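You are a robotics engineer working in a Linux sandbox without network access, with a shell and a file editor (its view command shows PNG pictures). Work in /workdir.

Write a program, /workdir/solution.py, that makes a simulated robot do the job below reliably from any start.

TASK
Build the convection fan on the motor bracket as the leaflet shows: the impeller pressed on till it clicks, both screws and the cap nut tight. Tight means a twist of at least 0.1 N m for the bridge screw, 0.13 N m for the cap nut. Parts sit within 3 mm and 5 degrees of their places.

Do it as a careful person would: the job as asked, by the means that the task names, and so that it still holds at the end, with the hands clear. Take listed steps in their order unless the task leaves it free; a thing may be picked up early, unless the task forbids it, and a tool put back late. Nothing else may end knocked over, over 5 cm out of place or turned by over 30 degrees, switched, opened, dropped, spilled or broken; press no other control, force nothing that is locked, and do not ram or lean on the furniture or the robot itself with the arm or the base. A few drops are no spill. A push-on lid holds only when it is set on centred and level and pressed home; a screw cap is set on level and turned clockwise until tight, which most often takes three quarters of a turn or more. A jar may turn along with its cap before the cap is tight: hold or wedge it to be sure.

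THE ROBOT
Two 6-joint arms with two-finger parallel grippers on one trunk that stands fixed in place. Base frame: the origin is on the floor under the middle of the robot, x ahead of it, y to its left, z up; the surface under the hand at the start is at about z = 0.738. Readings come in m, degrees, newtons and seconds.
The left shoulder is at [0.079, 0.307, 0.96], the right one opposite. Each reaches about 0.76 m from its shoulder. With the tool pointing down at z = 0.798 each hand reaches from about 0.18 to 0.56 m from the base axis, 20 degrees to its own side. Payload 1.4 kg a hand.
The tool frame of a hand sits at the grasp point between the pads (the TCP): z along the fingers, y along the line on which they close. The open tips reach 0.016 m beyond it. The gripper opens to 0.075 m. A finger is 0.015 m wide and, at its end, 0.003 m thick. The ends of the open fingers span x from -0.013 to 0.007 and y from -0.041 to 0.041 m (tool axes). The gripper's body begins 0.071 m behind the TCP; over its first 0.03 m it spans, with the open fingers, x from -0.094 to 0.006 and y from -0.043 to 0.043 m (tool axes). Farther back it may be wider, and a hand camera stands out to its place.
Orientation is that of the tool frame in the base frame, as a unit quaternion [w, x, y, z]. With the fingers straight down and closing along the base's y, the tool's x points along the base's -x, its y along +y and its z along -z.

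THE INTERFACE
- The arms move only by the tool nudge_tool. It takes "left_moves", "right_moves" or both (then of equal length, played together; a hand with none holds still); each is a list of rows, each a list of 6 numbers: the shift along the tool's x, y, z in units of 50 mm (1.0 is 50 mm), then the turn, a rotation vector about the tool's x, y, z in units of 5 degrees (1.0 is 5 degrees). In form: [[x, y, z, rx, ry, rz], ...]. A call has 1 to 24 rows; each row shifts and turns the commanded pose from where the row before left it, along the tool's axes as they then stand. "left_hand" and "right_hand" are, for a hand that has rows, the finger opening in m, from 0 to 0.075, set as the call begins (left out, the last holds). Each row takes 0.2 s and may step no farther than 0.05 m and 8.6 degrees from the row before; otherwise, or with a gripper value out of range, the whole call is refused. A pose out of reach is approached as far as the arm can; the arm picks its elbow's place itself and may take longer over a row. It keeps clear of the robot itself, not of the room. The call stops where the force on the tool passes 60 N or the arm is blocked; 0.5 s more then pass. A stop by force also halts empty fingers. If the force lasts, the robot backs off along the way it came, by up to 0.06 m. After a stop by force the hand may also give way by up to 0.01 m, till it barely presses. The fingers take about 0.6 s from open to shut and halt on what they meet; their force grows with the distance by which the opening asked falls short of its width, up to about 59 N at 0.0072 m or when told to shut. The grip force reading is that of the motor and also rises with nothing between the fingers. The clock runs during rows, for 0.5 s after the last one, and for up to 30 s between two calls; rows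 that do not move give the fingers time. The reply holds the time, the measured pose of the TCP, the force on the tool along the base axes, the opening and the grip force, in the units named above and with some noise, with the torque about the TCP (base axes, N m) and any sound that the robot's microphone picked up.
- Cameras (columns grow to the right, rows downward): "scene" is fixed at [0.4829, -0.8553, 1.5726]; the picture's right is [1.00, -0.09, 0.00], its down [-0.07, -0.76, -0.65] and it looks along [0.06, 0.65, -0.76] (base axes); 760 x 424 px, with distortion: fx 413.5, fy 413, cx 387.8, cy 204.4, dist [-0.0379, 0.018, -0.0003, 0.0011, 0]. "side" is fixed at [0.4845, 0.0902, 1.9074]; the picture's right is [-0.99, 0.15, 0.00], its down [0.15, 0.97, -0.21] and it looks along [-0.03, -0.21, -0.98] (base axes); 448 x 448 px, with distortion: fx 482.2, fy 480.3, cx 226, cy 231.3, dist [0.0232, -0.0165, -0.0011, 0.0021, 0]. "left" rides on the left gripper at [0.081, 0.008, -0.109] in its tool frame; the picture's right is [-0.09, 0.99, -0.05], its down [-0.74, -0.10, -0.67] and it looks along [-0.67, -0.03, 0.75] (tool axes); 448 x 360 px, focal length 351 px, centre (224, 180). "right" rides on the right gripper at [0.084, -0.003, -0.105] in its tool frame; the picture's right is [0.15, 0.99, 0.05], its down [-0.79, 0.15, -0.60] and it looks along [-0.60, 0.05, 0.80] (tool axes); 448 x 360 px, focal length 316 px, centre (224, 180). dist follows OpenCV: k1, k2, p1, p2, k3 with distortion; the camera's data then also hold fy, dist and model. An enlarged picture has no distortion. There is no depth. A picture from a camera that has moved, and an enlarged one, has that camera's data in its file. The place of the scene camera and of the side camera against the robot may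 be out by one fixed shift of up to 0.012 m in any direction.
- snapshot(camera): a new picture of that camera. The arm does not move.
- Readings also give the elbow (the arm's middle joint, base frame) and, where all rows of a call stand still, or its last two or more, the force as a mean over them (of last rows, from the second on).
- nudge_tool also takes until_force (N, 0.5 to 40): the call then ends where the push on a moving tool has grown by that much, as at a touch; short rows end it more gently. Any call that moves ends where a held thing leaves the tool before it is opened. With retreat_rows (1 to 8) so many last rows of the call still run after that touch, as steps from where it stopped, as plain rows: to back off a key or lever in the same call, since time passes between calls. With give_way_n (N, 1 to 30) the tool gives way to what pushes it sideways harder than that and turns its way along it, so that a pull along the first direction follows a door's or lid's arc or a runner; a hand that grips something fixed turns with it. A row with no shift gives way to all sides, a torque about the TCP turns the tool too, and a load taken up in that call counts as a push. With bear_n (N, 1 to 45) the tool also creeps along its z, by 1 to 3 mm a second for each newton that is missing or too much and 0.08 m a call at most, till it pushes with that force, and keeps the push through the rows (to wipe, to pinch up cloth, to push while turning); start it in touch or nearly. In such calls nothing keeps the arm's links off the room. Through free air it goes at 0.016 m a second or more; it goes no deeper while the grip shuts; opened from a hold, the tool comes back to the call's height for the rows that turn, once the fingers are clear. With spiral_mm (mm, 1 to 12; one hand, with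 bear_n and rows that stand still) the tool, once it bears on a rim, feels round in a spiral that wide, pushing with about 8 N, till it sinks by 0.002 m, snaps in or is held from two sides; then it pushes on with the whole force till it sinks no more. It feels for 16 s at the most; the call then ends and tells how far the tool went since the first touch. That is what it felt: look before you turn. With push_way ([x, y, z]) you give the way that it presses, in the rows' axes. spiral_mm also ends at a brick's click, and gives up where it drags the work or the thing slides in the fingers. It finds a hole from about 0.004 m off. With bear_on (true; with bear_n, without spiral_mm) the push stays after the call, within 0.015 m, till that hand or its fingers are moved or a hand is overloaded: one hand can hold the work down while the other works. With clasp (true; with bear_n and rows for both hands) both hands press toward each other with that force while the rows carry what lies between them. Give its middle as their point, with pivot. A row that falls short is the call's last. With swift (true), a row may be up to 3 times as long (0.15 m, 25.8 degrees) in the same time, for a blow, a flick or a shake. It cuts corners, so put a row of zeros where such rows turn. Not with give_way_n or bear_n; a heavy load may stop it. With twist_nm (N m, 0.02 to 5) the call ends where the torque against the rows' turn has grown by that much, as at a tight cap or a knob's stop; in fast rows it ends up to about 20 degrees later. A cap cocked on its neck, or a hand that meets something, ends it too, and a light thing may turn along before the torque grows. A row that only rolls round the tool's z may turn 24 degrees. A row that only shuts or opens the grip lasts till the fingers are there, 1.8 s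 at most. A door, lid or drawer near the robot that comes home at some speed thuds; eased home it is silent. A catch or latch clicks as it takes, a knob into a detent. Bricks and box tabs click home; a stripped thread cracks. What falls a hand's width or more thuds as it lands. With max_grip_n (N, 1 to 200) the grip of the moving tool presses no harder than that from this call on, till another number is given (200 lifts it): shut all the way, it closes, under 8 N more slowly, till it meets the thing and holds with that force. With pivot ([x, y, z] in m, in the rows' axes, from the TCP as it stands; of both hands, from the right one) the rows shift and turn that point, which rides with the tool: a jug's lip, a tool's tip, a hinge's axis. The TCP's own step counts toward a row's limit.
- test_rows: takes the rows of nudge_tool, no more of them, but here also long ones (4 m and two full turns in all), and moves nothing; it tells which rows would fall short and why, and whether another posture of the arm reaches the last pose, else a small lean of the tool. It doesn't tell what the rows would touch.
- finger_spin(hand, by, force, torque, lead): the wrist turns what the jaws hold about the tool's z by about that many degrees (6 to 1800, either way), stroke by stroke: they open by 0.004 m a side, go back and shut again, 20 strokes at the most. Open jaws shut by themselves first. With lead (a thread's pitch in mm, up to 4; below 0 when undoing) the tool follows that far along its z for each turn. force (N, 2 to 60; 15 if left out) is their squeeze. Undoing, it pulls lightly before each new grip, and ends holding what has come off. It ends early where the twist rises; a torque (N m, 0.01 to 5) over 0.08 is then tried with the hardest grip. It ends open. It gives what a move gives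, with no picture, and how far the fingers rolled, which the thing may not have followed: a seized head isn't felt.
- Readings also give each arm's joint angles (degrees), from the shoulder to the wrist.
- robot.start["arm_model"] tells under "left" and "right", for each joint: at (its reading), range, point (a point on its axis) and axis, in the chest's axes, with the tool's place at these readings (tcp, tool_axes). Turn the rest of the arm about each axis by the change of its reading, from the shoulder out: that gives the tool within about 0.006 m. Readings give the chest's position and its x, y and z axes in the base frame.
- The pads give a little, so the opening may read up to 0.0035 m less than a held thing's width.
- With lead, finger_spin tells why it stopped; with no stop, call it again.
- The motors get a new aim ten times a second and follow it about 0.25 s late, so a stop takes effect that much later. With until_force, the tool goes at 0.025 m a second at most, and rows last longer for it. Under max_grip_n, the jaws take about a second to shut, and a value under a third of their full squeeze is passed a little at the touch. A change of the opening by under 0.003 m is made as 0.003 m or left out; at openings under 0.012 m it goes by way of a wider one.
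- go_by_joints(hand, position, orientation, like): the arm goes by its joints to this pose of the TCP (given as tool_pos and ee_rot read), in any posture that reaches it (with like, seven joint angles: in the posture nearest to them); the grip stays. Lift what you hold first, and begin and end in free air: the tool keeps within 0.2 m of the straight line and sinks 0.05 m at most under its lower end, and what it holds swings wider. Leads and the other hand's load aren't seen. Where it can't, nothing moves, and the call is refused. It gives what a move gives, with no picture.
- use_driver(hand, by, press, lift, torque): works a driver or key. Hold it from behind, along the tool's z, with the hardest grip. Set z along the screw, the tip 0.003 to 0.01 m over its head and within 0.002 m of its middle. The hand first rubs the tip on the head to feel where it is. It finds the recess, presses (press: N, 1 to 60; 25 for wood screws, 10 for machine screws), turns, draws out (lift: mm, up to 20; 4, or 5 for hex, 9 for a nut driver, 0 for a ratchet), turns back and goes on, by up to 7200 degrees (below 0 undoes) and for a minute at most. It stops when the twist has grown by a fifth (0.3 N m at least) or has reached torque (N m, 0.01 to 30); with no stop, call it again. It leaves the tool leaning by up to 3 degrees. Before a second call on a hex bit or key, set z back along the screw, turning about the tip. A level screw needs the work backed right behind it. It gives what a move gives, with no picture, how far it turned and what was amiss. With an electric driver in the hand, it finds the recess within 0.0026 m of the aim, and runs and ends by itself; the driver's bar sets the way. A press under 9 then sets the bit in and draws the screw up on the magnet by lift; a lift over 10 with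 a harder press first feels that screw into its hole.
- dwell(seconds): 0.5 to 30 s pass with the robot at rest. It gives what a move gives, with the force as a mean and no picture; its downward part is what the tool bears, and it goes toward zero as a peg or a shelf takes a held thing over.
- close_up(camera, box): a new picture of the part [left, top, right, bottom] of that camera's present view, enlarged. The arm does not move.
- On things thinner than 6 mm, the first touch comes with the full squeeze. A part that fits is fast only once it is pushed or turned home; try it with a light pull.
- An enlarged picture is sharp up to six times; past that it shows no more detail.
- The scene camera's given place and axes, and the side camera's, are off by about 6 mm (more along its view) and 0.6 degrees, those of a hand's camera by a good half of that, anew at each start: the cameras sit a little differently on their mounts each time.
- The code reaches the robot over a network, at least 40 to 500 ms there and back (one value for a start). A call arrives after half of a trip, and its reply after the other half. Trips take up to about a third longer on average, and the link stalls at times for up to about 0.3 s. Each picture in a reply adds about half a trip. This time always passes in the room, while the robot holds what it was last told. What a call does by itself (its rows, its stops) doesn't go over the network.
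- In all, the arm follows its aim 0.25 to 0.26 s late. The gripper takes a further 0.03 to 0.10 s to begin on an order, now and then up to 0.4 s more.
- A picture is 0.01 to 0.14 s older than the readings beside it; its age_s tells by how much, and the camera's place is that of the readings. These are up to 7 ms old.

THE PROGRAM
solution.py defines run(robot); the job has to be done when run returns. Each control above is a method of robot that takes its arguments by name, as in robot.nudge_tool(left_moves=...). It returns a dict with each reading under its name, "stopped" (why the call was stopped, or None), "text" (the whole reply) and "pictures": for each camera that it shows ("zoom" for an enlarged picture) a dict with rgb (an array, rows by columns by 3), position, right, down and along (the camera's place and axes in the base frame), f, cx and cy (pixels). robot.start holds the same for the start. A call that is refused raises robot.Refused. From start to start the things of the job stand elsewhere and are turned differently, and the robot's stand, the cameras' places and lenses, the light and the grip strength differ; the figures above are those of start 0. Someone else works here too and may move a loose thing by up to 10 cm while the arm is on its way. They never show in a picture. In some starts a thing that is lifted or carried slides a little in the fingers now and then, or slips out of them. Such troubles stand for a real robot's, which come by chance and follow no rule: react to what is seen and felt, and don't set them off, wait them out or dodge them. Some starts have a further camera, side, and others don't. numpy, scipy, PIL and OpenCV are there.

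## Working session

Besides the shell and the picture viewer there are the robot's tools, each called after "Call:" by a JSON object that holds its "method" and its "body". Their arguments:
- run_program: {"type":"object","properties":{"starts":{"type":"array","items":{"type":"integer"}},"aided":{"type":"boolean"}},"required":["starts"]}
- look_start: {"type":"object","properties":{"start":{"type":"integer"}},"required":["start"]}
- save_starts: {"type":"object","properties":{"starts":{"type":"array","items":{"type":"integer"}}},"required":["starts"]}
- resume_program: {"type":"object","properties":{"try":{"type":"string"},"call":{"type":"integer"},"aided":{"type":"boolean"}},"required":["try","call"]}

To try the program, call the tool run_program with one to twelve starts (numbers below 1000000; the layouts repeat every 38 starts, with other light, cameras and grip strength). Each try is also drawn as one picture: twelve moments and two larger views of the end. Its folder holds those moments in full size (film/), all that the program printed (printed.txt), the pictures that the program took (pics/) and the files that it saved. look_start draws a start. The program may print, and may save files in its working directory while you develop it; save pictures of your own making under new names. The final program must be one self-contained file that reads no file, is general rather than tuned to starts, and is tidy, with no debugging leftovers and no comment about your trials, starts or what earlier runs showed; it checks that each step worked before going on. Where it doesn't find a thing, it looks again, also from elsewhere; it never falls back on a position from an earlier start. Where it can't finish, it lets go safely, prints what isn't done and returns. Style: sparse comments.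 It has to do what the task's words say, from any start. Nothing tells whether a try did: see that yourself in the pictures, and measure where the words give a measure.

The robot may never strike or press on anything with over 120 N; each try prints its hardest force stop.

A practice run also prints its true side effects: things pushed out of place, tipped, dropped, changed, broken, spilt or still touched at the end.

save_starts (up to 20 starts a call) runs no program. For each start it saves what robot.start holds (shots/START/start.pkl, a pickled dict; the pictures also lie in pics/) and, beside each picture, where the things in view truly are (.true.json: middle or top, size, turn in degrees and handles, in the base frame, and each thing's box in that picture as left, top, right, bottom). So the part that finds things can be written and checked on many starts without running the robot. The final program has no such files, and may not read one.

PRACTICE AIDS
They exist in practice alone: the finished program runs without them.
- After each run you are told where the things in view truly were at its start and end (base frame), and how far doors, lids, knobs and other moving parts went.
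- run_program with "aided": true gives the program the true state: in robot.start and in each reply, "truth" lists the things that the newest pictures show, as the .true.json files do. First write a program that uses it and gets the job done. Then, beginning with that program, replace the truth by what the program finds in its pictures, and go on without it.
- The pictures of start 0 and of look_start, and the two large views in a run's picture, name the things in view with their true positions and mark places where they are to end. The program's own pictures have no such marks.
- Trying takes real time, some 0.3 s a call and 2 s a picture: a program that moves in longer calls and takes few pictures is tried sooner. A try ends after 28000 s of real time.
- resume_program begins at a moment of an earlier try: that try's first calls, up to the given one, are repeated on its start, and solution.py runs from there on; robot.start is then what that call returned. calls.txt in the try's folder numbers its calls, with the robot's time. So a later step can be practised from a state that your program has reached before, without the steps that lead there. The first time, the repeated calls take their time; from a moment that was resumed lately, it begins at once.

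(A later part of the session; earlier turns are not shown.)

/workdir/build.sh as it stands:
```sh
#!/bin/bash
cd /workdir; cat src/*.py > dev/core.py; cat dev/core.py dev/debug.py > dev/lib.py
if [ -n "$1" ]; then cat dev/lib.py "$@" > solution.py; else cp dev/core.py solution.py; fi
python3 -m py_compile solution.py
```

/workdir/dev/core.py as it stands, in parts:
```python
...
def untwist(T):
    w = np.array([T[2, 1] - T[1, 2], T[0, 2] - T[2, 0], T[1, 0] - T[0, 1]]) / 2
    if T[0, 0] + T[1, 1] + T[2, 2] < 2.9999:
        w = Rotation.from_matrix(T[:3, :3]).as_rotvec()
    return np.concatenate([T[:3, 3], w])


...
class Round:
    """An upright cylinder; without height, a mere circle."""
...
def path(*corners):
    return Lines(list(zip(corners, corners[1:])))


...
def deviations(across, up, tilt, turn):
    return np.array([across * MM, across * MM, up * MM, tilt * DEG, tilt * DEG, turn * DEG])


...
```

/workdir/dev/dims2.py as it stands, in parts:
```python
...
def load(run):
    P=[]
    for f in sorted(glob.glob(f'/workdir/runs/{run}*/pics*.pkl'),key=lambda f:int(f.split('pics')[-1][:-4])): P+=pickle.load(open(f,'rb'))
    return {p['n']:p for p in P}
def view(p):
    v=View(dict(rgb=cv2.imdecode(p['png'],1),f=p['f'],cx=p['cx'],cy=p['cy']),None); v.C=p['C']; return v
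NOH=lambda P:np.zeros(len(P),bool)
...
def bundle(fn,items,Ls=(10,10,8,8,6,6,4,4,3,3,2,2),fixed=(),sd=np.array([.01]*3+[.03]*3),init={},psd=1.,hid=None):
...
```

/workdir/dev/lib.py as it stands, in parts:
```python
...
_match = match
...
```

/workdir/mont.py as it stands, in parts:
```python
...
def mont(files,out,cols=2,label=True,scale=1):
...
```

```bash
cd /workdir && cat src/f_arm.py src/g_world.py dev/debug.py
```

```text
# ---------------------------------------------------------------- arms

STILL = [0.0] * 6
WOBBLE = deviations(0.7, 0.7, 0.15, 0.15)
SAG = np.array([0, 0.4, 0.1, 1.3, 1.4, 0]) * DEG
LASH = np.array([0.13, 0.06, 0.02, 0.04, 0.1, 0.06]) * DEG


def camera_pose(picture):
    U, _, V = np.linalg.svd(np.array([picture['right'], picture['down'], picture['along']], float).T)
    return pose(picture['position'], U @ V)


class Arm:
    """Moves one arm by its joints, makes up for their friction and tells where the tool truly is."""

    def __init__(self, robot, side, belief):
        self.robot, self.side, self.belief = robot, side, belief
        self.mirror = 1 if side == 'right' else -1
        model = robot.start['arm_model'][side]
        self.base = np.array(model['point'][0]) * [1, 1, 0] + robot.start['chest position']
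        self.q, self.play, self.held = self.angles(model['at']), np.zeros(6), None
        self.offset = belief.add(np.array([0.5, 0.7, 0.6, 3, 2.5, 2.5]) * DEG)
        self.sag = belief.add(np.array([0, 0.3, 0.4, 0.5, 0.8, 0.1]) * DEG)
        self.stand = belief.add(deviations(14, 12, 0.8, 0.1))
        self.wobble = belief.add(WOBBLE)
        trimmed = pose(self.base + [0.35, 0, -0.08], hand_axes(0))
        self.settle(inverse(trimmed, self.base))
        belief.learn(lambda: (self.pose() - trimmed)[:3, 3], self.slots(), np.eye(3) / (2.5 * MM) ** 2)
        self.band = np.array([[0.4, 1.2, 0.9, 0.9, 0.6, 0.5], [0.4, 1.5, 1.1, 0.9, 0.6, 0.5]]) * DEG
        self.read(robot.start)
        self.aim, self.opening = forward(self.q, self.base), 0.075
        tool = pose(np.add(model['tcp'], robot.start['chest position']), np.array(model['tool_axes']).T)
        tool = pose(robot.start[side + '_tool_pos'], np.array(robot.start['chest axes']).T @ tool[:3, :3])
        self.mount = twist(untwist(inv(tool) @ camera_pose(robot.start['pictures'][side])))
        self.camera = Frame(belief, self, self.mount, deviations(2.5, 3, 0.4, 0.4))
        eye = self.mount[:3, 3] / MM
        cube = apply(pose(eye, self.mount[:3, :3]), list(itertools.product((-12, 12), (-12, 12), (-24, 0))))
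        boom = [(x, eye[1] + y, eye[2] + z) for x in (-20, eye[0]) for y in (-8, 8) for z in (-16, -3)]
        self.hulls = HAND_HULLS + [Hull(cube), Hull(boom)]

    def angles(self, j):
        return np.array([self.mirror * j[0], j[1], j[3] - 90, j[4], self.mirror * (j[5] - 90), self.mirror * j[6]]) * DEG

    def read(self, reply):
        self.reply = reply
        q = self.angles(reply[self.side + '_joint angles'])
        T = forward(q, self.base)
        R = Rotation.from_quat(np.roll(reply[self.side + '_ee_rot'], -1)).as_matrix()
        miss = untwist(pose(reply[self.side + '_tool_pos'] - T[:3, 3], R @ T[:3, :3].T))
        weight = np.array([17, 17, 17, 1, 1, 1])
        J = jacobian(q, self.base) * weight[:, None]
        self.settle(q + solve(J.T @ J + np.eye(6), J.T @ (miss * weight)))
        self.width = reply[self.side + '_grip_width']
        self.force = np.array(reply.get(self.side + '_mean force', reply[self.side + '_contact_force']))

    def settle(self, q):
        step, self.q = q - self.q, q
        self.play = np.clip(self.play + np.where(abs(step) > 0.1 * DEG, step / (0.1 * DEG), 0), -1, 1)
        self.load = self.loads(q)
        keep = np.exp(-abs(step).max() / (40 * DEG))
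        self.belief.fade(self.wobble, keep, np.diag(WOBBLE ** 2) * (1 - keep ** 2))

    def loads(self, q):
        return -jacobian(q, self.base, (-0.04, 0, -0.12))[2] / 0.3

    def error(self, load):
        return self.belief.x[self.offset] + (self.belief.x[self.sag] + SAG) * load

    def root(self):
        x = self.belief.x[self.stand]
        return pose(self.base + x[:3], rot(x[3:]))

    def pose(self):
        q = self.q + self.error(self.load) - LASH * self.play
        return self.root() @ forward(q, np.zeros(3)) @ twist(self.belief.x[self.wobble])

    def slots(self):
        return self.offset + self.sag + self.stand + self.wobble

    def joints(self, T):
        """The joint readings at which the tool is truly at T."""
        q = inverse(inv(self.root()) @ T @ twist(-self.belief.x[self.wobble]), np.zeros(3))
        return q - self.error(self.loads(q - self.belief.x[self.offset]))

    def rows_to(self, q):
        start, goal = self.aim, forward(q, self.base)
        x = untwist(inv(start) @ goal)
        rows, n = [], int(max(norm(x[:3]) / 0.048, norm(x[3:]) / (8.3 * DEG))) + 1
        for k in range(n):
            T = between(start, goal, (k + 1) / n)
            x, self.aim = untwist(inv(self.aim) @ T), T
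            rows.append(np.concatenate([x[:3] / 0.05, x[3:] / (5 * DEG)]).tolist())
        return rows

    def send(self, rows, opening=None, **options):
        if opening is not None:
            self.opening = options[self.side + '_hand'] = float(np.clip(opening, 0, 0.075))
        for k in range(0, len(rows), 24):
            self.read(self.robot.nudge_tool(**{self.side + '_moves': rows[k:k + 24]}, **options))
            if self.reply['stopped'] or 'out of reach' in self.reply['text']:
                self.aim = forward(self.q, self.base)
                raise Trouble(f'the {self.side} arm was stopped: {self.reply["stopped"] or "out of reach"}')

    def lead(self, way):
        """How far the command has to run ahead of joints that move this way."""
        return np.where(way > 0, self.band[0], self.band[1]) * way

    def follow(self, route, opening=None, rest=2, free=True, **options):
        """Goes through a list of joint readings, a row or more for each."""
        rows, last, way, run = [], self.q, np.zeros(6), np.zeros(6)
        for k, q in enumerate(route):
            ahead = route[min(k + 1, len(route) - 1)] - last
            turned = np.where(abs(ahead) > 0.04 * DEG, np.sign(ahead), way)
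            run = np.where(turned == way, run, 0) + abs(q - last)
            way = turned
            if k == 0:
                rows += self.rows_to(last + 0.8 * self.lead(way))
            rows += self.rows_to(q + self.lead(way))
            last = q
        self.send(rows + [STILL] * rest, opening, **options)
        if free and rest:
            for j in np.flatnonzero(run > 0.7 * DEG):
                short = np.clip((last - self.q)[j] * way[j], -0.6 * DEG, 0.6 * DEG)
                self.band[:, j] += short * (np.array([0.3, 0.05]) if way[j] > 0 else np.array([0.05, 0.3]))
            self.band = self.band.clip(0.05 * DEG, 2.6 * DEG)

    def line(self, start, goal, step=0.02):
        x = untwist(inv(start) @ goal)
        n = int(max(norm(x[:3]) / step, norm(x[3:]) / (6 * DEG))) + 1
        return [self.joints(between(start, goal, (k + 1) / n)) for k in range(n)]

    def go(self, goal, step=0.02, **options):
        route = self.line(self.pose(), goal, step)
        if min(map(slack, route)) < min(slack(self.q), 0) - 1.5 * DEG:
            raise Trouble(f'the {self.side} arm cannot reach that far')
        self.follow(route, **options)

    def synchronise(self):
        """Makes the commanded pose known again; in free air only."""
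        self.aim = forward(np.clip(self.q, LOWEST, HIGHEST), self.base)
        turn = np.roll(Rotation.from_matrix(self.aim[:3, :3]).as_quat(), 1)
        self.read(self.robot.go_by_joints(hand=self.side, position=self.aim[:3, 3].tolist(), orientation=turn.tolist()))

    def grip(self, opening, force=200, wait=3):
        self.send([STILL] * wait, opening, max_grip_n=force)

    def distance(self, points, width):
        """How far points in the tool's frame are from the fingers, and from the rest of the hand."""
        folded = points.copy()
        folded[:, 1] = abs(points[:, 1]) - width / 2
        return (np.min([hull.distance(folded) for hull in FINGER_HULLS], 0),
                np.min([hull.distance(points) for hull in self.hulls], 0))

    def hides(self, eye, points, margin):
        T = inv(self.pose())
        eye, points = apply(T, eye), apply(T, points)
        hidden = covered(self.hulls if norm(eye) > 0.16 else HAND_HULLS, eye, points, 3 * MM)
        shift = np.array([0, self.width / 2, 0])
        for flip in ([1, 1, 1], [1, -1, 1]):
            hidden |= covered(FINGER_HULLS, eye * flip - shift, points * flip - shift, margin)
        return hidden


# ---------------------------------------------------------------- the bench

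class Bench:
    """The cameras, the arms and the things, and the ways to measure where they are."""

    def __init__(self, robot):
        self.robot, self.belief, self.things = robot, Belief(), []
        self.top = Frame(self.belief, None, pose(UP * 0.738), deviations(0, 8, 0.05, 0))
        self.arms = [Arm(robot, side, self.belief) for side in ('left', 'right')]
        self.lenses = robot.start['pictures']
        self.cameras = {arm.side: arm.camera for arm in self.arms}
        self.fixed = [name for name in self.lenses if name not in self.cameras]
        for name in self.fixed:
            self.cameras[name] = Frame(self.belief, None, camera_pose(self.lenses[name]), deviations(8, 11, 0.6, 0.6))

    def level(self):
        return self.top.place()[2]

    def add(self, kind, T, errors, shapes=None):
        thing = Thing(kind, shapes or DRAWINGS[kind], self.belief, self.top, inv(self.top.pose()) @ T, np.zeros(6))
        thing.loosen(errors, np.eye(3))
        self.things.append(thing)
        return thing

    def shoot(self, camera, box=None):
        if box is None:
            picture = self.robot.snapshot(camera=camera)['pictures'][camera]
        else:
            picture = self.robot.close_up(camera=camera, box=[int(round(b)) for b in box])['pictures']['zoom']
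        for arm in self.arms:
            if arm.side == camera:
                axes = (camera_pose(picture) @ inv(arm.mount))[:3, :3]
                arm.q = inverse(pose(picture['position'] - axes @ arm.mount[:3, 3], axes), arm.base)
        return View(picture, self.cameras[camera])

    def zoom(self, camera, point, radius):
        """An enlarged picture of a ball round the point, or None if that is out of sight."""
        lens = self.lenses[camera]
        size, p = np.array(np.shape(lens['rgb'])[1::-1]), apply(inv(self.cameras[camera].pose()), point)
        u = p[:2] / max(p[2], 1e-3)
        u = u * (1 + lens.get('dist', [0])[0] * min(u @ u, 1)) * lens['f'] + [lens['cx'], lens['cy']]
        if (u < 0).any() or (u > size).any():
            return None
        half = size / 2 * np.clip(2 * radius / p[2] * lens['f'] / size.min(), 1 / 6, 1)
        if half[0] > 0.45 * size[0]:
            return self.shoot(camera)
        u = np.clip(u, half, size - half)
        return self.shoot(camera, np.concatenate([u - half, u + half]))

    def hider(self, view, *ignored):
        """A test for whether points in the camera's frame are hidden by the hands or by other things."""
        C = view.frame.pose()
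        others = [(thing, inv(thing.pose()) @ C) for thing in self.things if thing not in ignored]

        def hidden(points):
            out = np.zeros(len(points), bool)
            rays = points / norm(points, axis=1)[:, None]
            for thing, T in others:
                middle = apply(inv(T), thing.middle)
                if (middle @ middle - (rays @ middle) ** 2).min() < (thing.size + 2 * MM) ** 2:
                    out |= covered(thing.shapes, T[:3, 3], apply(T, points - rays * 0.8 * MM), 0.3 * MM)
            for arm in self.arms:
                out |= arm.hides(C[:3, 3], apply(C, points), (0.2 if arm.camera is view.frame else 1.5) * MM)
            return out
        return hidden

    def take(self, view, frame, fit):
        slots = sorted(set(view.frame.slots()) ^ set(frame.slots()))
        self.belief.learn(lambda: untwist(inv(view.frame.pose() @ fit.T) @ frame.pose()), slots, fit.info, fit.pull)

    def compare(self, view, thing, shapes=None, turns=None):
        T, spread_ = self.belief.relation(view.frame, thing)
        if T[2, 3] < 0.03:
            return None
        if turns is None:
            n = int(min(np.sqrt(spread_[5, 5]) * 2.5, np.pi) / (5 * DEG)) if len(thing.shapes) > 1 else 0
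            turns = np.arange(-n, n + 1) * 5 * DEG
        return match(view, shapes or thing.shapes, T, spread_, self.hider(view, thing), turns)

    def measure(self, view, thing, least=0.45, shapes=None, turns=None):
        """Looks for a thing near its expected place in a picture and learns from it. Tells whether it is there."""
        fit = view and self.compare(view, thing, shapes, turns)
        good = bool(fit) and fit.score > least and fit.strain < 40
        if good:
            self.take(view, thing, fit)
        return good

    def measure_fingers(self, arm, view):
        T, spread_ = self.belief.relation(view.frame, arm)
        fit = match(view, finger_lines(arm.width), T, spread_, lambda points: np.zeros(len(points), bool))
        if fit and fit.score > 0.5:
            self.take(view, arm, fit)



# ======== development harness ========
import pickle as _pk, time as _time, traceback as _tb
np.set_printoptions(suppress=True, precision=2, linewidth=200)
_OUT = None; _N = [0]; _PICS = []; _CALLS = []; TRUTH = {}; _FITS = []; SAVE_FITS = True; KEEP = True
NAMES = {'motor bracket': 'bracket', 'motor rotor': 'rotor', 'motor stator': 'stator', 'thrust bush': 'bush', 'bearing bridge': 'bridge', 'cooling disc': 'disc', 'shaft collar': 'collar', 'fiber washer': 'washer', 'bridge screw': 'screw', 'fan impeller': 'impeller', 'cap nut': 'nut', 'long spacer': 'long spacer', 'short spacer': 'short spacer'}
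def say(*a):
    print(f'#{_N[0]}', *a, file=_OUT, flush=True)
_STD = ('tool_pos', 'ee_rot', 'contact_force', 'mean force', 'wrist_torque', 'grip_width', 'grasp_force', 'joint angles', 'elbow', 'chest', 'joints allow', 'times; it', 'taken')
class Spy:
    def __init__(s, robot): s.r = robot; s.start = robot.start; s.Refused = robot.Refused
    def __getattr__(s, name):
        f = getattr(s.r, name)
        def call(**kw):
            _N[0] += 1
            r = f(**kw)
            ex = [l for l in r['text'].split('\n') if not l.startswith('t:') and not any(k in l.split(':')[0] for k in _STD)]
            if ex or r['stopped']: say('  REPLY', name, r['stopped'], ex)
            if 'truth' in r: TRUTH['now'] = r['truth']
            _CALLS.append((_N[0], name, kw, {k: v for k, v in r.items() if k != 'pictures'}))
            return r
        return call
def draw(view, items, sc=1):
    im = cv2.resize(np.ascontiguousarray(view.rgb[..., ::-1]), None, fx=sc, fy=sc, interpolation=cv2.INTER_CUBIC)
    for shapes, T, col, hid in items:
        P = outline(shapes, T, 4 * T[2, 3] / view.f)[0]; P = apply(T, P)
        if hid: P = P[~hid(P)]
        for x, y in view.pixels(P).clip(-9, 3000): cv2.circle(im, (int(round((x + .5) * sc - .5)), int(round((y + .5) * sc - .5))), sc // 2, col, -1)
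    return im
_shoot = Bench.shoot
def shoot(self, camera, box=None):
    v = _shoot(self, camera, box); v.n = _N[0]; v.cam = camera
    if KEEP: _PICS.append(dict(n=v.n, cam=camera, png=cv2.imencode('.jpg', v.rgb, [1, 97])[1], f=v.f, cx=v.centre[0] + .5, cy=v.centre[1] + .5, C=v.frame.pose(), level=self.level(), arms=[(a.q.copy(), a.width, a.pose(), a.mount, a.camera.local(), a.play.copy(), a.held and a.held.kind) for a in self.arms], truth=TRUTH.get('now'), things=[(t.kind, t.pose()) for t in self.things]))
    return v
Bench.shoot = shoot
_match = match
def match(view, shapes, expected, spread_, hidden, *a, **k):
    fit = _match(view, shapes, expected, spread_, hidden, *a, **k)
    name = next((n for n, s in DRAWINGS.items() if s is shapes or shapes[0] in s), 'other')
    if hasattr(view, 'n') and SAVE_FITS:
        C = view.frame.pose()
        if fit:
            say(f'   fit {view.cam} {name} score {fit.score:.2f} n {fit.count} share {fit.share:.2f} strain {fit.strain:.1f} d', C[:3, :3] @ (fit.T[:3, 3] - expected[:3, 3]) / MM, (C @ expected)[:3, :3] @ untwist(inv(expected) @ fit.T)[3:] / DEG)
            _FITS.append(dict(n=view.n, name=name, T=fit.T, info=fit.info, pull=fit.pull, score=fit.score, strain=fit.strain))
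        else: say(f'   fit {view.cam} {name} none')
        im = draw(view, [(shapes, expected, (255, 255, 0), hidden)] + ([(shapes, fit.T, (0, 0, 255), hidden)] if fit else []))
        if fit: cv2.putText(im, f'{fit.score:.2f} {fit.strain:.0f}', (3, 30), 0, .45, (0, 255, 255), 1)
        cv2.imwrite(f'f{view.n:04d}_{name.replace(" ", "")}.jpg', im, [1, 90])
    return fit
def true_pose(t, level):
    k = NAMES[t['name']]; c = np.array(t['centre']); T = yawed(t['yaw'] * DEG, [c[0], c[1], level + (0.013 if k == 'washer' else 0)])
    if k == 'stator': T = T @ pose([-0.016, 0, 0])
    return T
def run(robot):
    global _OUT
    _OUT = open('log.txt', 'w'); t0 = _time.time()
    if 'truth' in robot.start: TRUTH['now'] = robot.start['truth']
    try: main(Spy(robot))
    except Exception: say(_tb.format_exc()); print('EXC', _tb.format_exc()[-300:])
    finally:
        say('real', _time.time() - t0, 'cpu', _time.process_time())
        _pk.dump((_CALLS, _FITS), open('log.pkl', 'wb'))
        for k in range(0, len(_PICS), 60): _pk.dump(_PICS[k:k + 60], open(f'pics{k // 60}.pkl', 'wb'))
```

```bash
cd /workdir && cat dev/dims2.py dev/e6.py dev/e8.py show.py mont.py; cat shots/3/pics/*scene.true.json | head -c 3500; ls shots/3 shots/3/pics
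```

```text
import sys; sys.path.insert(0,'/workdir/dev')
from lib import *
import lib, inspect, pickle, glob
sys.path.insert(0,'/workdir')
from mont import mont
def load(run):
    P=[]
    for f in sorted(glob.glob(f'/workdir/runs/{run}*/pics*.pkl'),key=lambda f:int(f.split('pics')[-1][:-4])): P+=pickle.load(open(f,'rb'))
    return {p['n']:p for p in P}
def view(p):
    v=View(dict(rgb=cv2.imdecode(p['png'],1),f=p['f'],cx=p['cx'],cy=p['cy']),None); v.C=p['C']; return v
NOH=lambda P:np.zeros(len(P),bool)
def alledges(M,T,gap):
    eye=inv(T)[:3,3]; E=[s.edges(eye,gap) for s in M]; return np.vstack([e[0] for e in E]),np.vstack([e[1] for e in E])
def bundle(fn,items,Ls=(10,10,8,8,6,6,4,4,3,3,2,2),fixed=(),sd=np.array([.01]*3+[.03]*3),init={},psd=1.,hid=None):
    par={k:float(p.default) for k,p in inspect.signature(fn).parameters.items()}; par.update(init); names=[k for k in par if k not in fixed]; K=len(names)
    Ts=[g[1] for g in items]; T0=list(Ts)
    for L in Ls:
        M=fn(**par); rows=[];rs=[];ws=[]
        for gi,(vs,_) in enumerate(items):
          for v in (vs if isinstance(vs,list) else [vs]):
            T=Ts[gi]; gap=3.01*T[2,3]/v.f
            mk=lambda pp:(lambda m:m(v) if callable(m) else m)(fn(**pp))
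            M=mk(par); P,W=alledges(M,T,gap); u,n=v.project(T,P,W)
            keep=v.inside(u)&~covered(M,inv(T)[:3,3],P,-3e-5)
            if getattr(v,'hid',None): keep&=~v.hid(apply(T,P))
            P,u,n=P[keep],u[keep],n[keep]
            if len(P)<3: continue
            r,w=v.nearest_edges(u,n,L); J=np.zeros((len(r),K+6*len(items))); J[:,K+6*gi:K+6*gi+6]=pixel_rates(v,T,P,n)
            for i,k in enumerate(names):
                P2=alledges(mk({**par,k:par[k]+1e-5}),T,gap)[0]
                if len(P2)==len(keep): J[:,i]=((v.pixels(apply(T,P2[keep]))-u)*n).sum(1)/1e-5
            rows.append(J);rs.append(r);ws.append(w)
        J=np.vstack(rows); r=np.concatenate(rs); w0=np.concatenate(ws); x=np.zeros(J.shape[1]); sg=L/5
        pr=np.r_[np.ones(K)/psd**2,np.tile(1/sd**2,len(items))]; x0=np.r_[np.zeros(K),np.concatenate([untwist(inv(a)@b) for a,b in zip(Ts,T0)])]
        for it in range(5):
            w=w0/(1+((r-J@x)/sg)**2)/sg**2; H=J.T@(J*w[:,None])+np.diag(pr); x=np.linalg.solve(H,J.T@(w*r)+pr*x0)
        for i,k in enumerate(names): par[k]+=x[i]
        Ts=[T@twist(x[K+6*i:K+6*i+6]) for i,T in enumerate(Ts)]
    s=np.sqrt(np.diag(inv(H)))
    print(fn.__name__,', '.join(f'{k}={par[k]:.2f}({s[i]:.2f})' for i,k in enumerate(names)),'score %.2f'%np.mean(w0*(abs(r-J@x)<.8)))
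    ims=[]
    for (vs,_),T in zip(items,Ts):
        for v in (vs if isinstance(vs,list) else [vs]):
            M=fn(**par); ims.append(draw(v,[(M(v) if callable(M) else M,T,(0,0,255),getattr(v,'hid',None))]))
    return par,Ts,ims
def main(robot):
    B=Bench(robot); L,R=B.arms
    TR=[t for t in robot.start['truth'] if t['name'] in NAMES]
    TH=[B.add(NAMES[t['name']],true_pose(t,B.level()),deviations(5,0,0,1)) for t in TR if NAMES[t['name']]!='screw']
    br=[t for t in TH if t.kind=='bracket'][0]
    for c in B.fixed: B.measure(B.zoom(c,br.place(br.middle),.11),br)
    A=R; A.synchronise()
    def look(P,h,yaw=0,tilt=10,dx=0,**k):
        Rr=hand_axes(bearing(P-A.base)+yaw*DEG,tilt*DEG); T=pose(P-Rr@np.array([-.5*(h-.05)+dx,0,h]),Rr)
        if slack(A.joints(T))<0: say('skip'); return False
        A.go(T,.04,**k); say('err',(A.pose()-T)[:3,3]/MM); return True
    for w,(h,yaw,tilt) in zip((.075,.04,.075),[(.18,0,10),(.13,0,30),(.16,60,10)]):
        if look(br.place()+[0,0,.01],h,yaw,tilt,opening=w):
            v=B.shoot(A.side); B.measure_fingers(A,v); B.measure(v,br)
    def G(h,t=25*DEG):
        hd=bearing(br.place()-A.base); hd+=wrap(yaw_of(br.pose())-hd,np.pi)
        return pose(br.place()+UP*h,hand_axes(hd,t))@pose([0,0,-.0105])
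    A.go(G(.09),opening=.04); v=B.shoot(A.side); B.measure(v,br)
    A.go(G(.03),.01); v=B.shoot(A.side); B.measure(v,br)
    A.go(G(.017),.004); say('err',(A.pose()-G(.017))[:3,3]/MM,A.force); v=B.shoot(A.side); B.measure(v,br)
    A.grip(0,wait=6); say('w',A.width,A.reply['right_grasp_force'],A.force)
    T=A.pose(); br.fix(A,inv(T)@br.pose(),deviations(2,2,2,2))
    for h in(.004,.01,.02,.04,.06):
        A.go(pose(UP*h)@T,.004); br.loosen(deviations(2,2,2,2)); B.measure(B.shoot(A.side),br); say(h,(A.pose()-T)[:3,3]/MM,A.force,A.width,br.place(),br.pose()[:3,2],(inverse(A.aim,A.base)-A.q)/DEG)
    T2=pose(T[:3,3]+[-.05,-0.025,0],rot(UP*50*DEG)@T[:3,:3])
    A.go(pose(UP*.06)@T2,.01)
    for h in(.02,.01,.004,0):
        A.go(pose(UP*h)@T2,.004); say(h,(A.pose()-T2)[:3,3]/MM,A.force)
    A.grip(.04); A.go(pose(UP*.12)@T2,.01); B.shoot('scene')
def main(robot):
    B=Bench(robot); L,A=B.arms
    TR=[t for t in robot.start['truth'] if t['name'] in NAMES]
    level=np.mean([t['centre'][2]-t['size'][2]/2 for t in TR if NAMES[t['name']] not in('washer','screw')])
    B.top.fix(None,pose(UP*level),deviations(0,.3,0,0))
    TH=[B.add(NAMES[t['name']],true_pose(t,level),deviations(.4,0,0,.4)) for t in TR]
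    br=TH[0]; A.synchronise(); L.synchronise(); L.go(pose([.26,.52,.98],hand_axes(.8,10*DEG)),.04)
    def look(P,h,yaw=0,tilt=10,dx=0,**k):
        Rr=hand_axes(bearing(P-A.base)+yaw*DEG,tilt*DEG); T=pose(P-Rr@np.array([-.5*(h-.05)+dx,0,h]),Rr)
        if slack(A.joints(T))<0 or T[0,3]<.235: say('skip'); return False
        try: A.go(T,.04,**k)
        except Trouble: A.synchronise(); return False
        return True
    up=lambda:A.go(pose(A.base*[1,1,0]+rot(UP*A.q[0])@[.34,0,.93],hand_axes(A.q[0],15*DEG)),.04)
    for w,(h,yaw,tilt) in zip((.075,.04,.075),[(.18,0,10),(.13,0,30),(.16,60,10)]):
        if look(br.place()+[0,0,.01],h,yaw,tilt,opening=w):
            v=B.shoot(A.side); B.measure_fingers(A,v); B.measure(v,br)
    def z(t,p,r):
        v=B.zoom(A.side,t.place(np.array(p)*MM),r*MM)
        if v: _PICS[-1]['tag']=(t.kind,t.pose()); cv2.imwrite(f'p_{t.kind.replace(" ","")}_{v.n}.png',v.rgb[...,::-1])
    for t in TH:
        if t.kind not in('disc','nut','collar','screw','stator','washer') or norm((t.place()-A.base)[:2])>.52: continue
        up()
        for yaw,tilt in[(-25,-8 if t.place()[0]<.33 else 5),(25,5 if t.place()[0]<.28 else 35)]:
            if look(t.place(UP*t.height*.5),.11 if t.kind=='rotor' else .08,yaw,tilt,-.005):
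                if t.kind=='bracket':
                    z(t,(0,0,25),45); z(t,(26,0,48),14); z(t,(-26,0,48),14)
                elif t.kind=='rotor':
                    z(t,(0,0,60),65); z(t,(0,0,30),32); z(t,(0,0,65),15); z(t,(0,0,108),15)
                else: z(t,t.middle/MM,t.size/MM+3)
import json,glob,pickle,sys
import numpy as np
from PIL import Image
def truth(s):
    d={}
    for f in sorted(glob.glob(f'shots/{s}/pics/*.true.json')):
        for t in json.load(open(f))['things']:
            d[(t['name'],tuple(t['centre']))]=t
    return list(d.values())
if __name__=='__main__':
  for s in range(20):
    st=pickle.load(open(f'shots/{s}/start.pkl','rb'))
    print('==',s,list(st['pictures']), st['pictures']['scene']['position'], st['pictures']['scene']['rgb'].shape, st['pictures']['scene']['f'], st['pictures']['left']['f'], st['pictures']['right']['f'])
    for t in sorted(truth(s),key=lambda t:t['name']):
        if s<4 or t['name'] in('motor bracket','motor rotor','bridge screw') or t['tilt']>3:print('  ',t['name'],t['centre'],t['size'],t['yaw'],t['tilt'],t['foot_top_z'])
import sys,cv2,numpy as np,os
def mont(files,out,cols=2,label=True,scale=1):
    I=[cv2.imread(f) if isinstance(f,str) else f for f in files]
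    if scale!=1: I=[cv2.resize(i,None,fx=scale,fy=scale,interpolation=cv2.INTER_AREA if scale<1 else cv2.INTER_CUBIC) for i in I]
    h=max(i.shape[0] for i in I); w=max(i.shape[1] for i in I)
    W=np.zeros((h*((len(I)+cols-1)//cols),w*cols,3),np.uint8)
    for k,i in enumerate(I):
        i=i.copy()
        if label and isinstance(files[k],str): cv2.putText(i,os.path.basename(files[k])[:-4],(3,13),0,.45,(0,255,255),1)
        W[k//cols*h:k//cols*h+i.shape[0],k%cols*w:k%cols*w+i.shape[1]]=i
    cv2.imwrite(out,W)
if __name__=='__main__': mont(sys.argv[3:],'/workdir/pics/m.png',int(sys.argv[1]),scale=float(sys.argv[2]))
{"time_s": 0.0, "things": [{"name": "motor bracket", "centre": [0.495, -0.157, 0.765], "size": [0.16, 0.11, 0.058], "yaw": 21.0, "tilt": 0, "foot_top_z": [0.736, 0.794], "box": [305, 189, 388, 236]}, {"name": "long spacer", "centre": [0.339, -0.292, 0.744], "size": [0.016, 0.016, 0.016], "yaw": -108.0, "tilt": 0, "foot_top_z": [0.736, 0.752], "box": [410, 172, 418, 182]}, {"name": "short spacer", "centre": [0.603, 0.25, 0.742], "size": [0.016, 0.016, 0.012], "yaw": -43.0, "tilt": 0, "foot_top_z": [0.736, 0.748], "box": [255, 367, 266, 380]}, {"name": "long spacer", "centre": [0.443, -0.32, 0.744], "size": [0.016, 0.016, 0.016], "yaw": 149.0, "tilt": 0, "foot_top_z": [0.736, 0.752], "box": [368, 166, 374, 175]}, {"name": "short spacer", "centre": [0.348, -0.115, 0.742], "size": [0.016, 0.016, 0.012], "yaw": -149.0, "tilt": 0, "foot_top_z": [0.736, 0.748], "box": [410, 220, 418, 229]}, {"name": "motor rotor", "centre": [0.564, -0.338, 0.796], "size": [0.03, 0.03, 0.119], "yaw": 142.0, "tilt": 0, "foot_top_z": [0.736, 0.855], "box": [316, 126, 329, 169]}, {"name": "motor stator", "centre": [0.456, 0.006, 0.751], "size": [0.104, 0.054, 0.029], "yaw": 174.0, "tilt":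 0, "foot_top_z": [0.736, 0.765], "box": [332, 247, 388, 278]}, {"name": "thrust bush", "centre": [0.471, 0.074, 0.742], "size": [0.016, 0.016, 0.01], "yaw": 174.0, "tilt": 0, "foot_top_z": [0.736, 0.747], "box": [347, 285, 356, 295]}, {"name": "bearing bridge", "centre": [0.324, -0.208, 0.741], "size": [0.074, 0.022, 0.009], "yaw": -29.0, "tilt": 0, "foot_top_z": [0.736, 0.745], "box": [405, 190, 438, 207]}, {"name": "cooling disc", "centre": [0.321, -0.35, 0.742], "size": [0.054, 0.054, 0.012], "yaw": -53.0, "tilt": 0, "foot_top_z": [0.736, 0.748], "box": [408, 158, 430, 172]}, {"name": "shaft collar", "centre": [0.248, -0.306, 0.742], "size": [0.016, 0.016, 0.012], "yaw": 117.0, "tilt": 0, "foot_top_z": [0.736, 0.748], "box": [447, 172, 454, 178]}, {"name": "fiber washer", "centre": [0.497, -0.311, 0.75], "size": [0.022, 0.022, 0.004], "yaw": 84.0, "tilt": 0, "foot_top_z": [0.748, 0.752], "box": [344, 167, 354, 173]}, {"name": "bridge screw", "centre": [0.296, -0.114, 0.74], "size": [0.011, 0.011, 0.016], "yaw": -9.0, "tilt": 76, "foot_top_z": [0.732, 0.749]}, {"name": "bridge screw", "centre": [0.522, 0.117, 0.74], "size": [0.011, 0.011, 0.016], "yaw": 119.0, "tilt": 76, "foot_top_z": [0.731, 0.75], "box": [316, 305, 326, 313]}, {"name": "fan impeller", "centre": [0.466, -0.486, 0.745], "size": [0.136, 0.136, 0.018], "yaw": -53.0, "tilt": 0, "foot_top_z": [0.736, 0.754], "box": [339, 123, 388, 152]}, {"name": "cap nut", "centre": [0.301, -0.087, 0.745], "size": [0.027, 0.027, 0.017], "yaw": 114.0, "tilt": 0, "foot_top_z": [0.736, 0.753], "box": [430, 227, 443, 239]}]}shots/3:
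pics
start.pkl

shots/3/pics:
000_left.json
000_left.png
000_left.true.json
000_right.json
000_right.png
000_right.true.json
000_scene.json
000_scene.png
000_scene.true.json
000_side.json
000_side.png
000_side.true.json
```

View /workdir/pics/leaf.png

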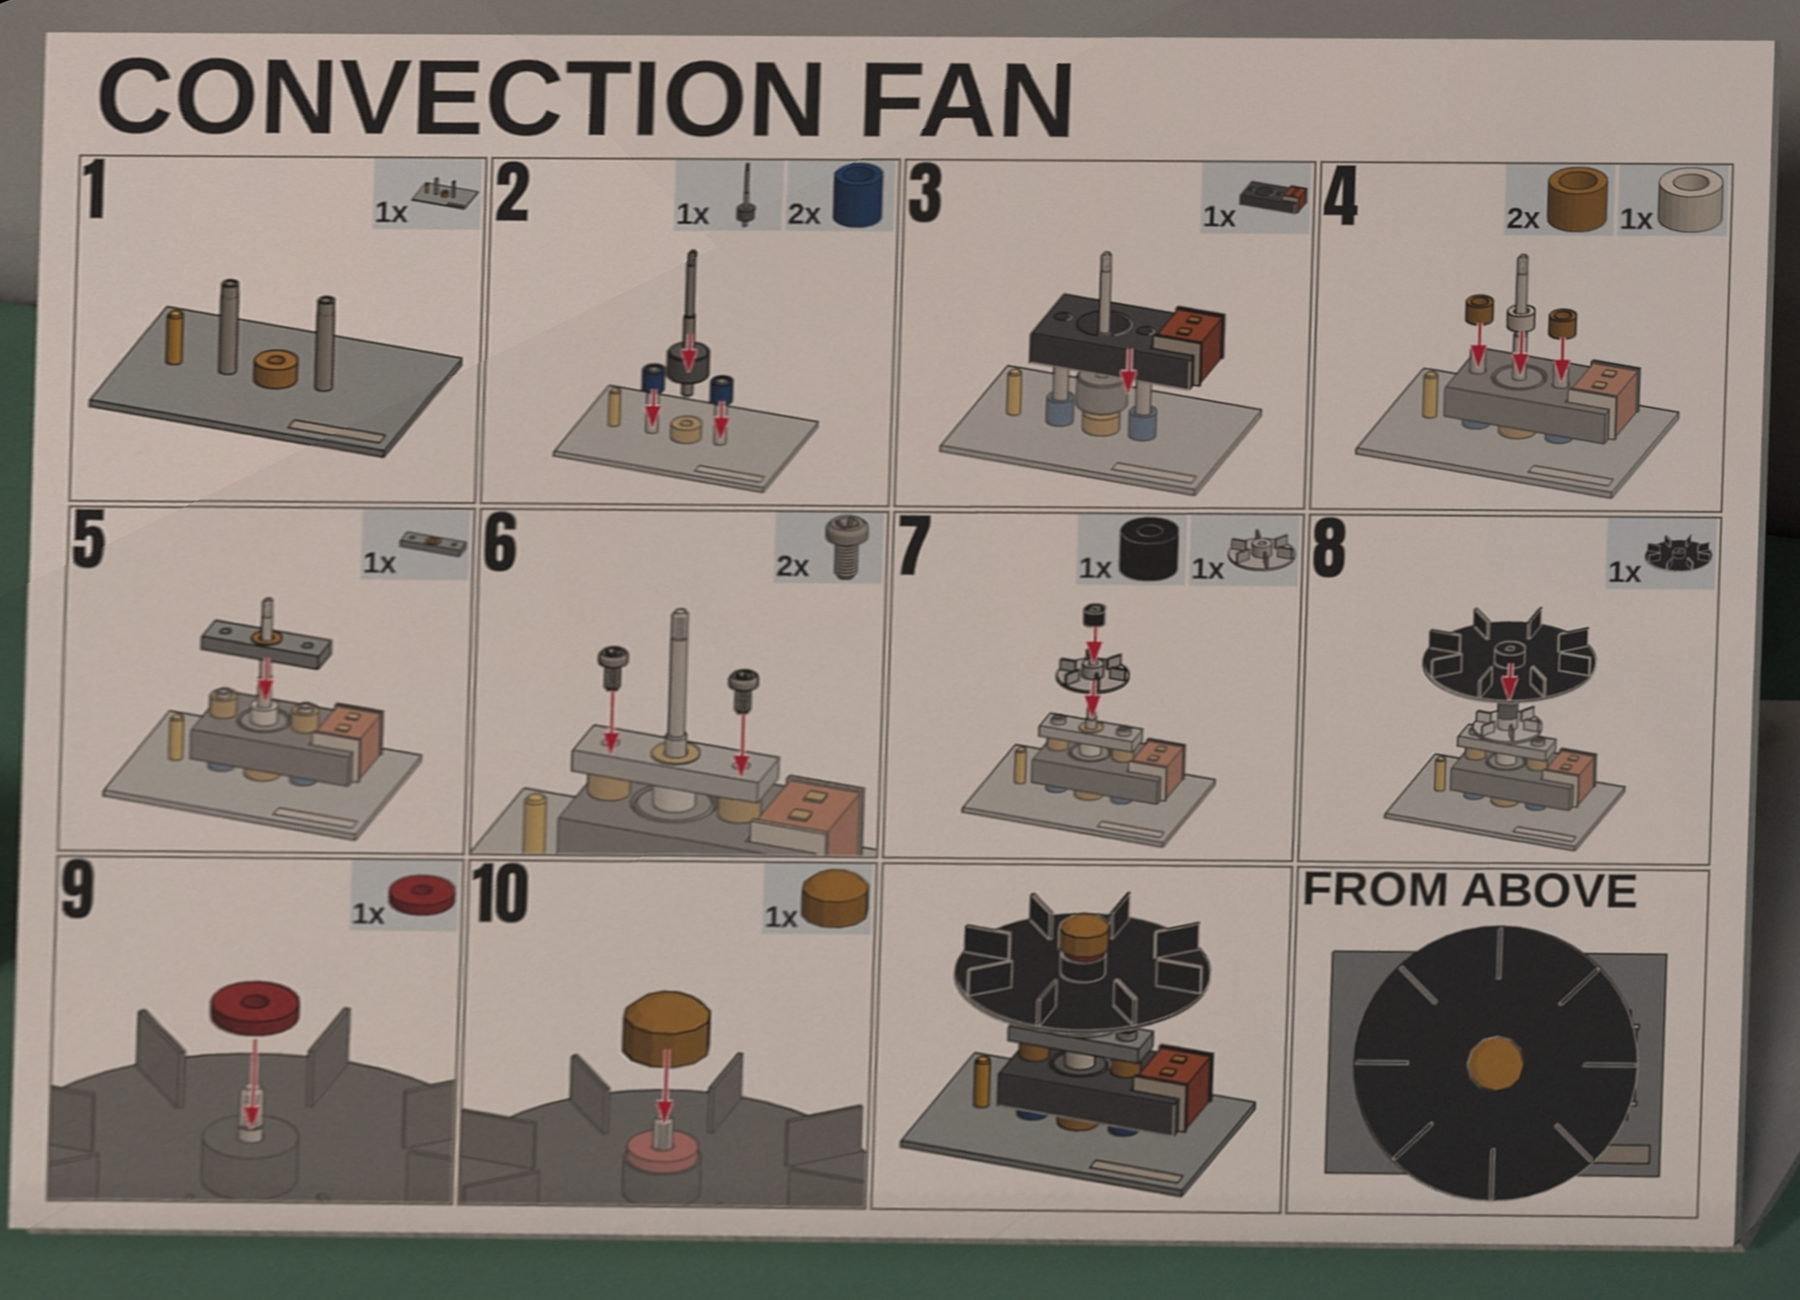

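View /workdir/start0/pics/000_scene.png

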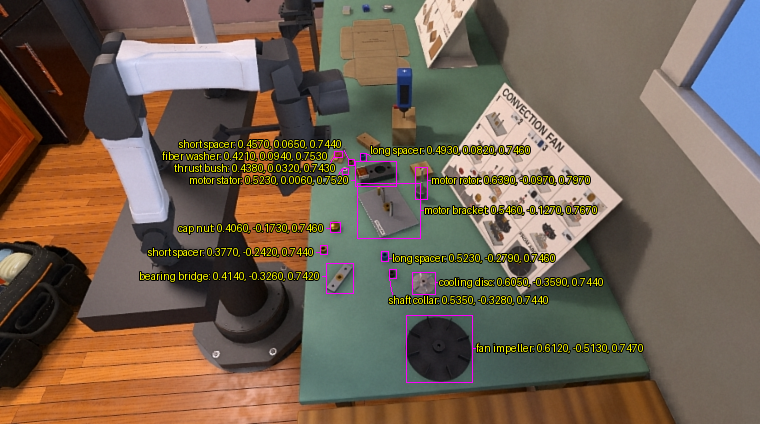

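```bash
cd /workdir && ./build.sh && ls runs/014_start3/p_* runs/015_start3/p_* && python3 mont.py 4 1 runs/014_start3/p_rotor*
```

```text
runs/014_start3/p_bracket_10.png
runs/014_start3/p_bracket_11.png
runs/014_start3/p_bracket_12.png
runs/014_start3/p_bracket_14.png
runs/014_start3/p_bracket_15.png
runs/014_start3/p_bracket_16.png
runs/014_start3/p_rotor_19.png
runs/014_start3/p_rotor_20.png
runs/014_start3/p_rotor_21.png
runs/014_start3/p_rotor_22.png
runs/014_start3/p_rotor_24.png
runs/014_start3/p_rotor_25.png
runs/014_start3/p_rotor_26.png
runs/014_start3/p_rotor_27.png
runs/015_start3/p_collar_22.png
runs/015_start3/p_disc_17.png
runs/015_start3/p_nut_35.png
runs/015_start3/p_nut_37.png
runs/015_start3/p_screw_30.png
runs/015_start3/p_screw_32.png
runs/015_start3/p_stator_12.png
runs/015_start3/p_stator_14.png
runs/015_start3/p_washer_25.png
runs/015_start3/p_washer_27.png
```

View /workdir/pics/m.png

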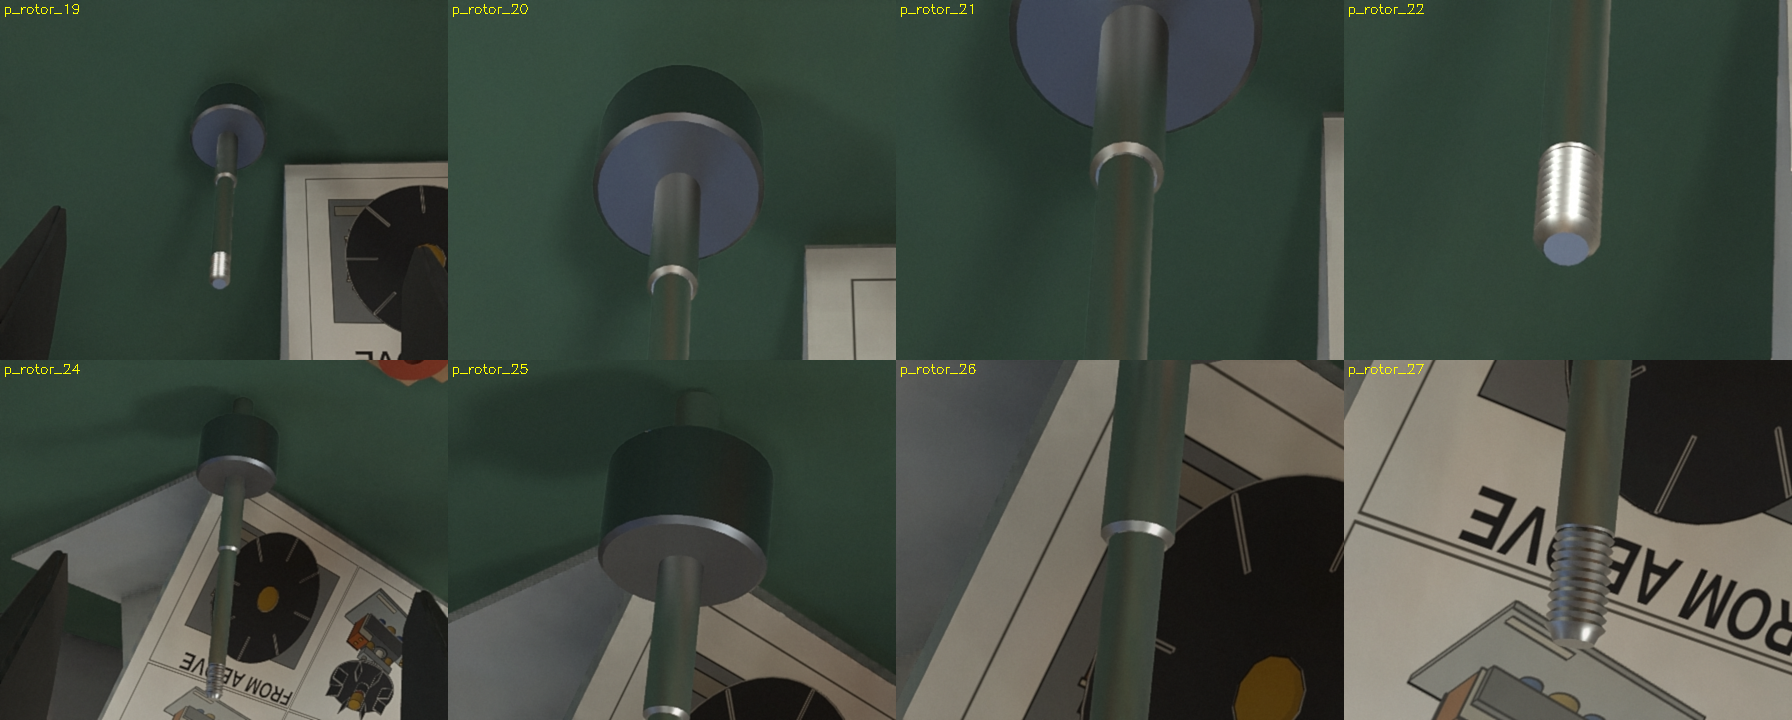

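```bash
cd /workdir && cat > /tmp/r.py <<'E'
import sys; sys.path.insert(0,'/workdir/dev')
from dims2 import *
P=load('014')
def rotor(r0=4,z1=12,R=15,z2=31,ch=1,z3=60,z4=108,z5=117.7,rt=2,top=118.7,r1=3):
    return [Round(r0,(0,z1)),Round(R,(z1,z2)),Round(R-ch,(z2+ch-.01,z2+ch)),Round(r0,(z2+ch,z3)),Round(r1,(z3+.7,z5)),Round(r1+.04,z4),Round(rt,top)]
items=[]
for g in ([19,20,21,22],[24,25,26,27]):
    vs=[view(P[n]) for n in g]; T=inv(P[g[0]]['C'])@P[g[0]]['tag'][1]
    f=lib._match(vs[0],rotor(),T,np.diag(deviations(3,3,1,0.01)**2),NOH); print(f.score)
    items.append((vs,f.T))
par,Ts,ims=bundle(rotor,items,fixed=('top',),psd=.5)
mont(ims,'/workdir/pics/m.png',4)
E
python3 /tmp/r.py
```

```text
0.65092325
0.51648504
rotor r0=4.15(0.01), z1=12.55(0.11), R=15.49(0.02), z2=31.28(0.09), ch=0.00(0.01), z3=61.46(0.06), z4=107.65(0.02), z5=117.67(0.02), rt=2.42(0.02), r1=3.14(0.01) score 0.54
```

View /workdir/pics/m.png

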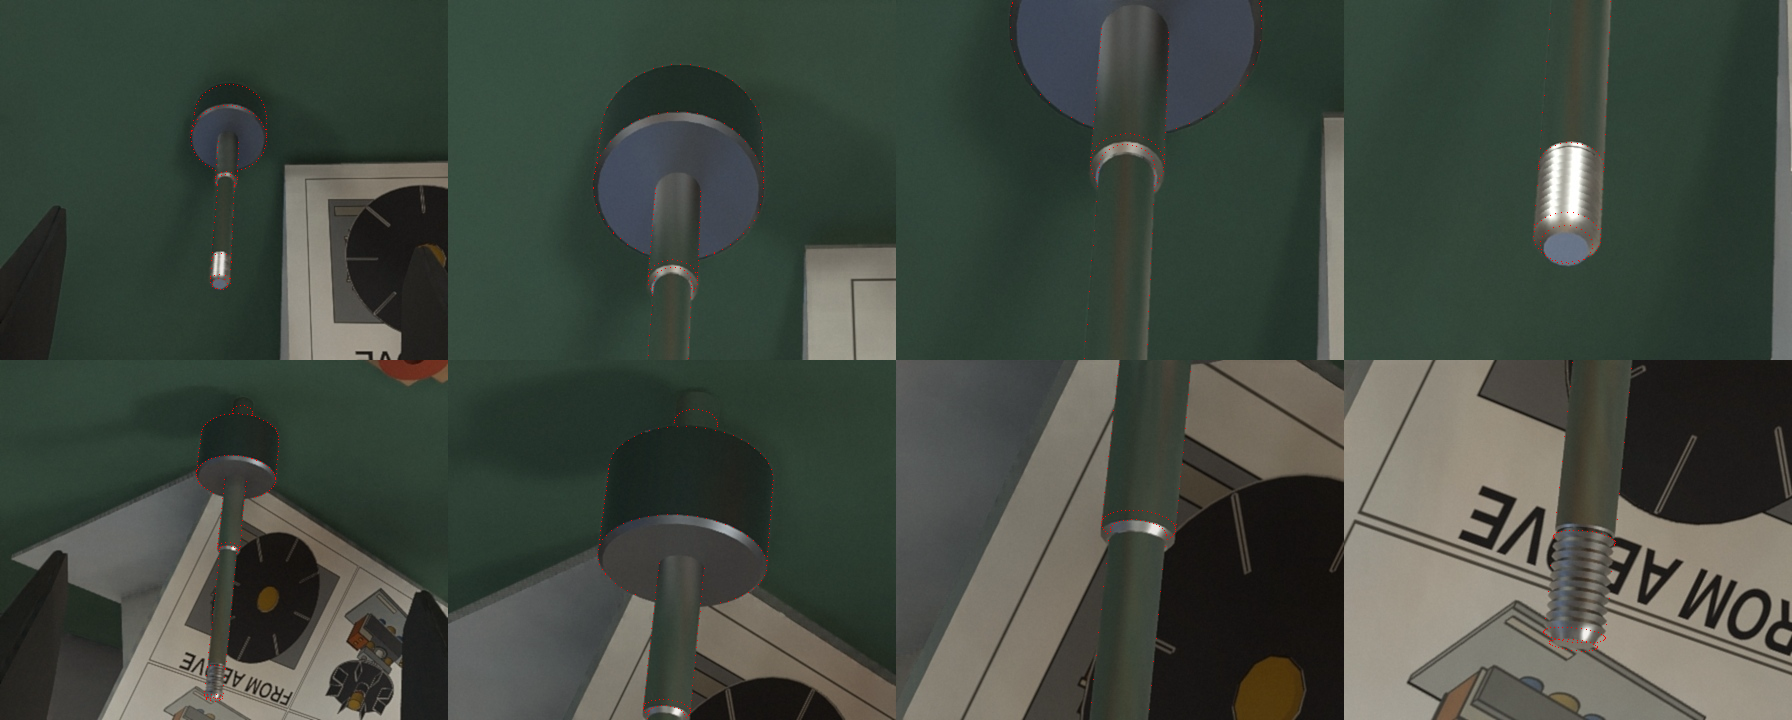

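```bash
cd /workdir && cat > /tmp/r.py <<'E'
import sys; sys.path.insert(0,'/workdir/dev')
from dims2 import *
P=load('014')
def rotor(r0=4,z1=14.5,R=15,z2=32.5,ch=1,z3=63,z4=108,z5=117.7,rt=2,top=118.7,r1=3):
    return [Round(r0,(0,z1)),Round(R,(z1,z2)),Round(R-ch,z2+ch),Round(r0,(z2+ch,z3)),Round(r1,(z3+.7,z4)),Round(r1-.15,(z4-.3,z5)),Round(rt,top)]
items=[]
for g in ([19,20,21,22],[24,25,26,27]):
    vs=[view(P[n]) for n in g]; T=inv(P[g[0]]['C'])@P[g[0]]['tag'][1]
    f=lib._match(vs[0],rotor(),T,np.diag(deviations(3,3,1,0.01)**2),NOH); print(f.score)
    items.append((vs,f.T))
par,Ts,ims=bundle(rotor,items,Ls=(20,20,16,16,12,12,10,10,8,8,6,6,4,4,3,3,2,2),fixed=('R','ch','top'),psd=.5)
for (vs,_),T,n in zip(items,Ts,(19,24)): print(untwist(inv(P[n]['tag'][1])@P[n]['C']@T)*1000)
mont([i[:,100:350] for i in ims],'/workdir/pics/m.png',8)
E
python3 /tmp/r.py
```

```text
0.66292083
0.7440173
rotor r0=3.99(0.00), z1=15.85(0.04), z2=33.91(0.03), z3=64.17(0.02), z4=107.43(0.02), z5=118.22(0.02), rt=1.99(0.01), r1=3.03(0.00) score 0.64
[ 0.37 -1.61 -0.42 -9.88 -2.22 -0.01]
[ 2.3  -0.94  0.49 -3.87 -6.4   0.02]
```

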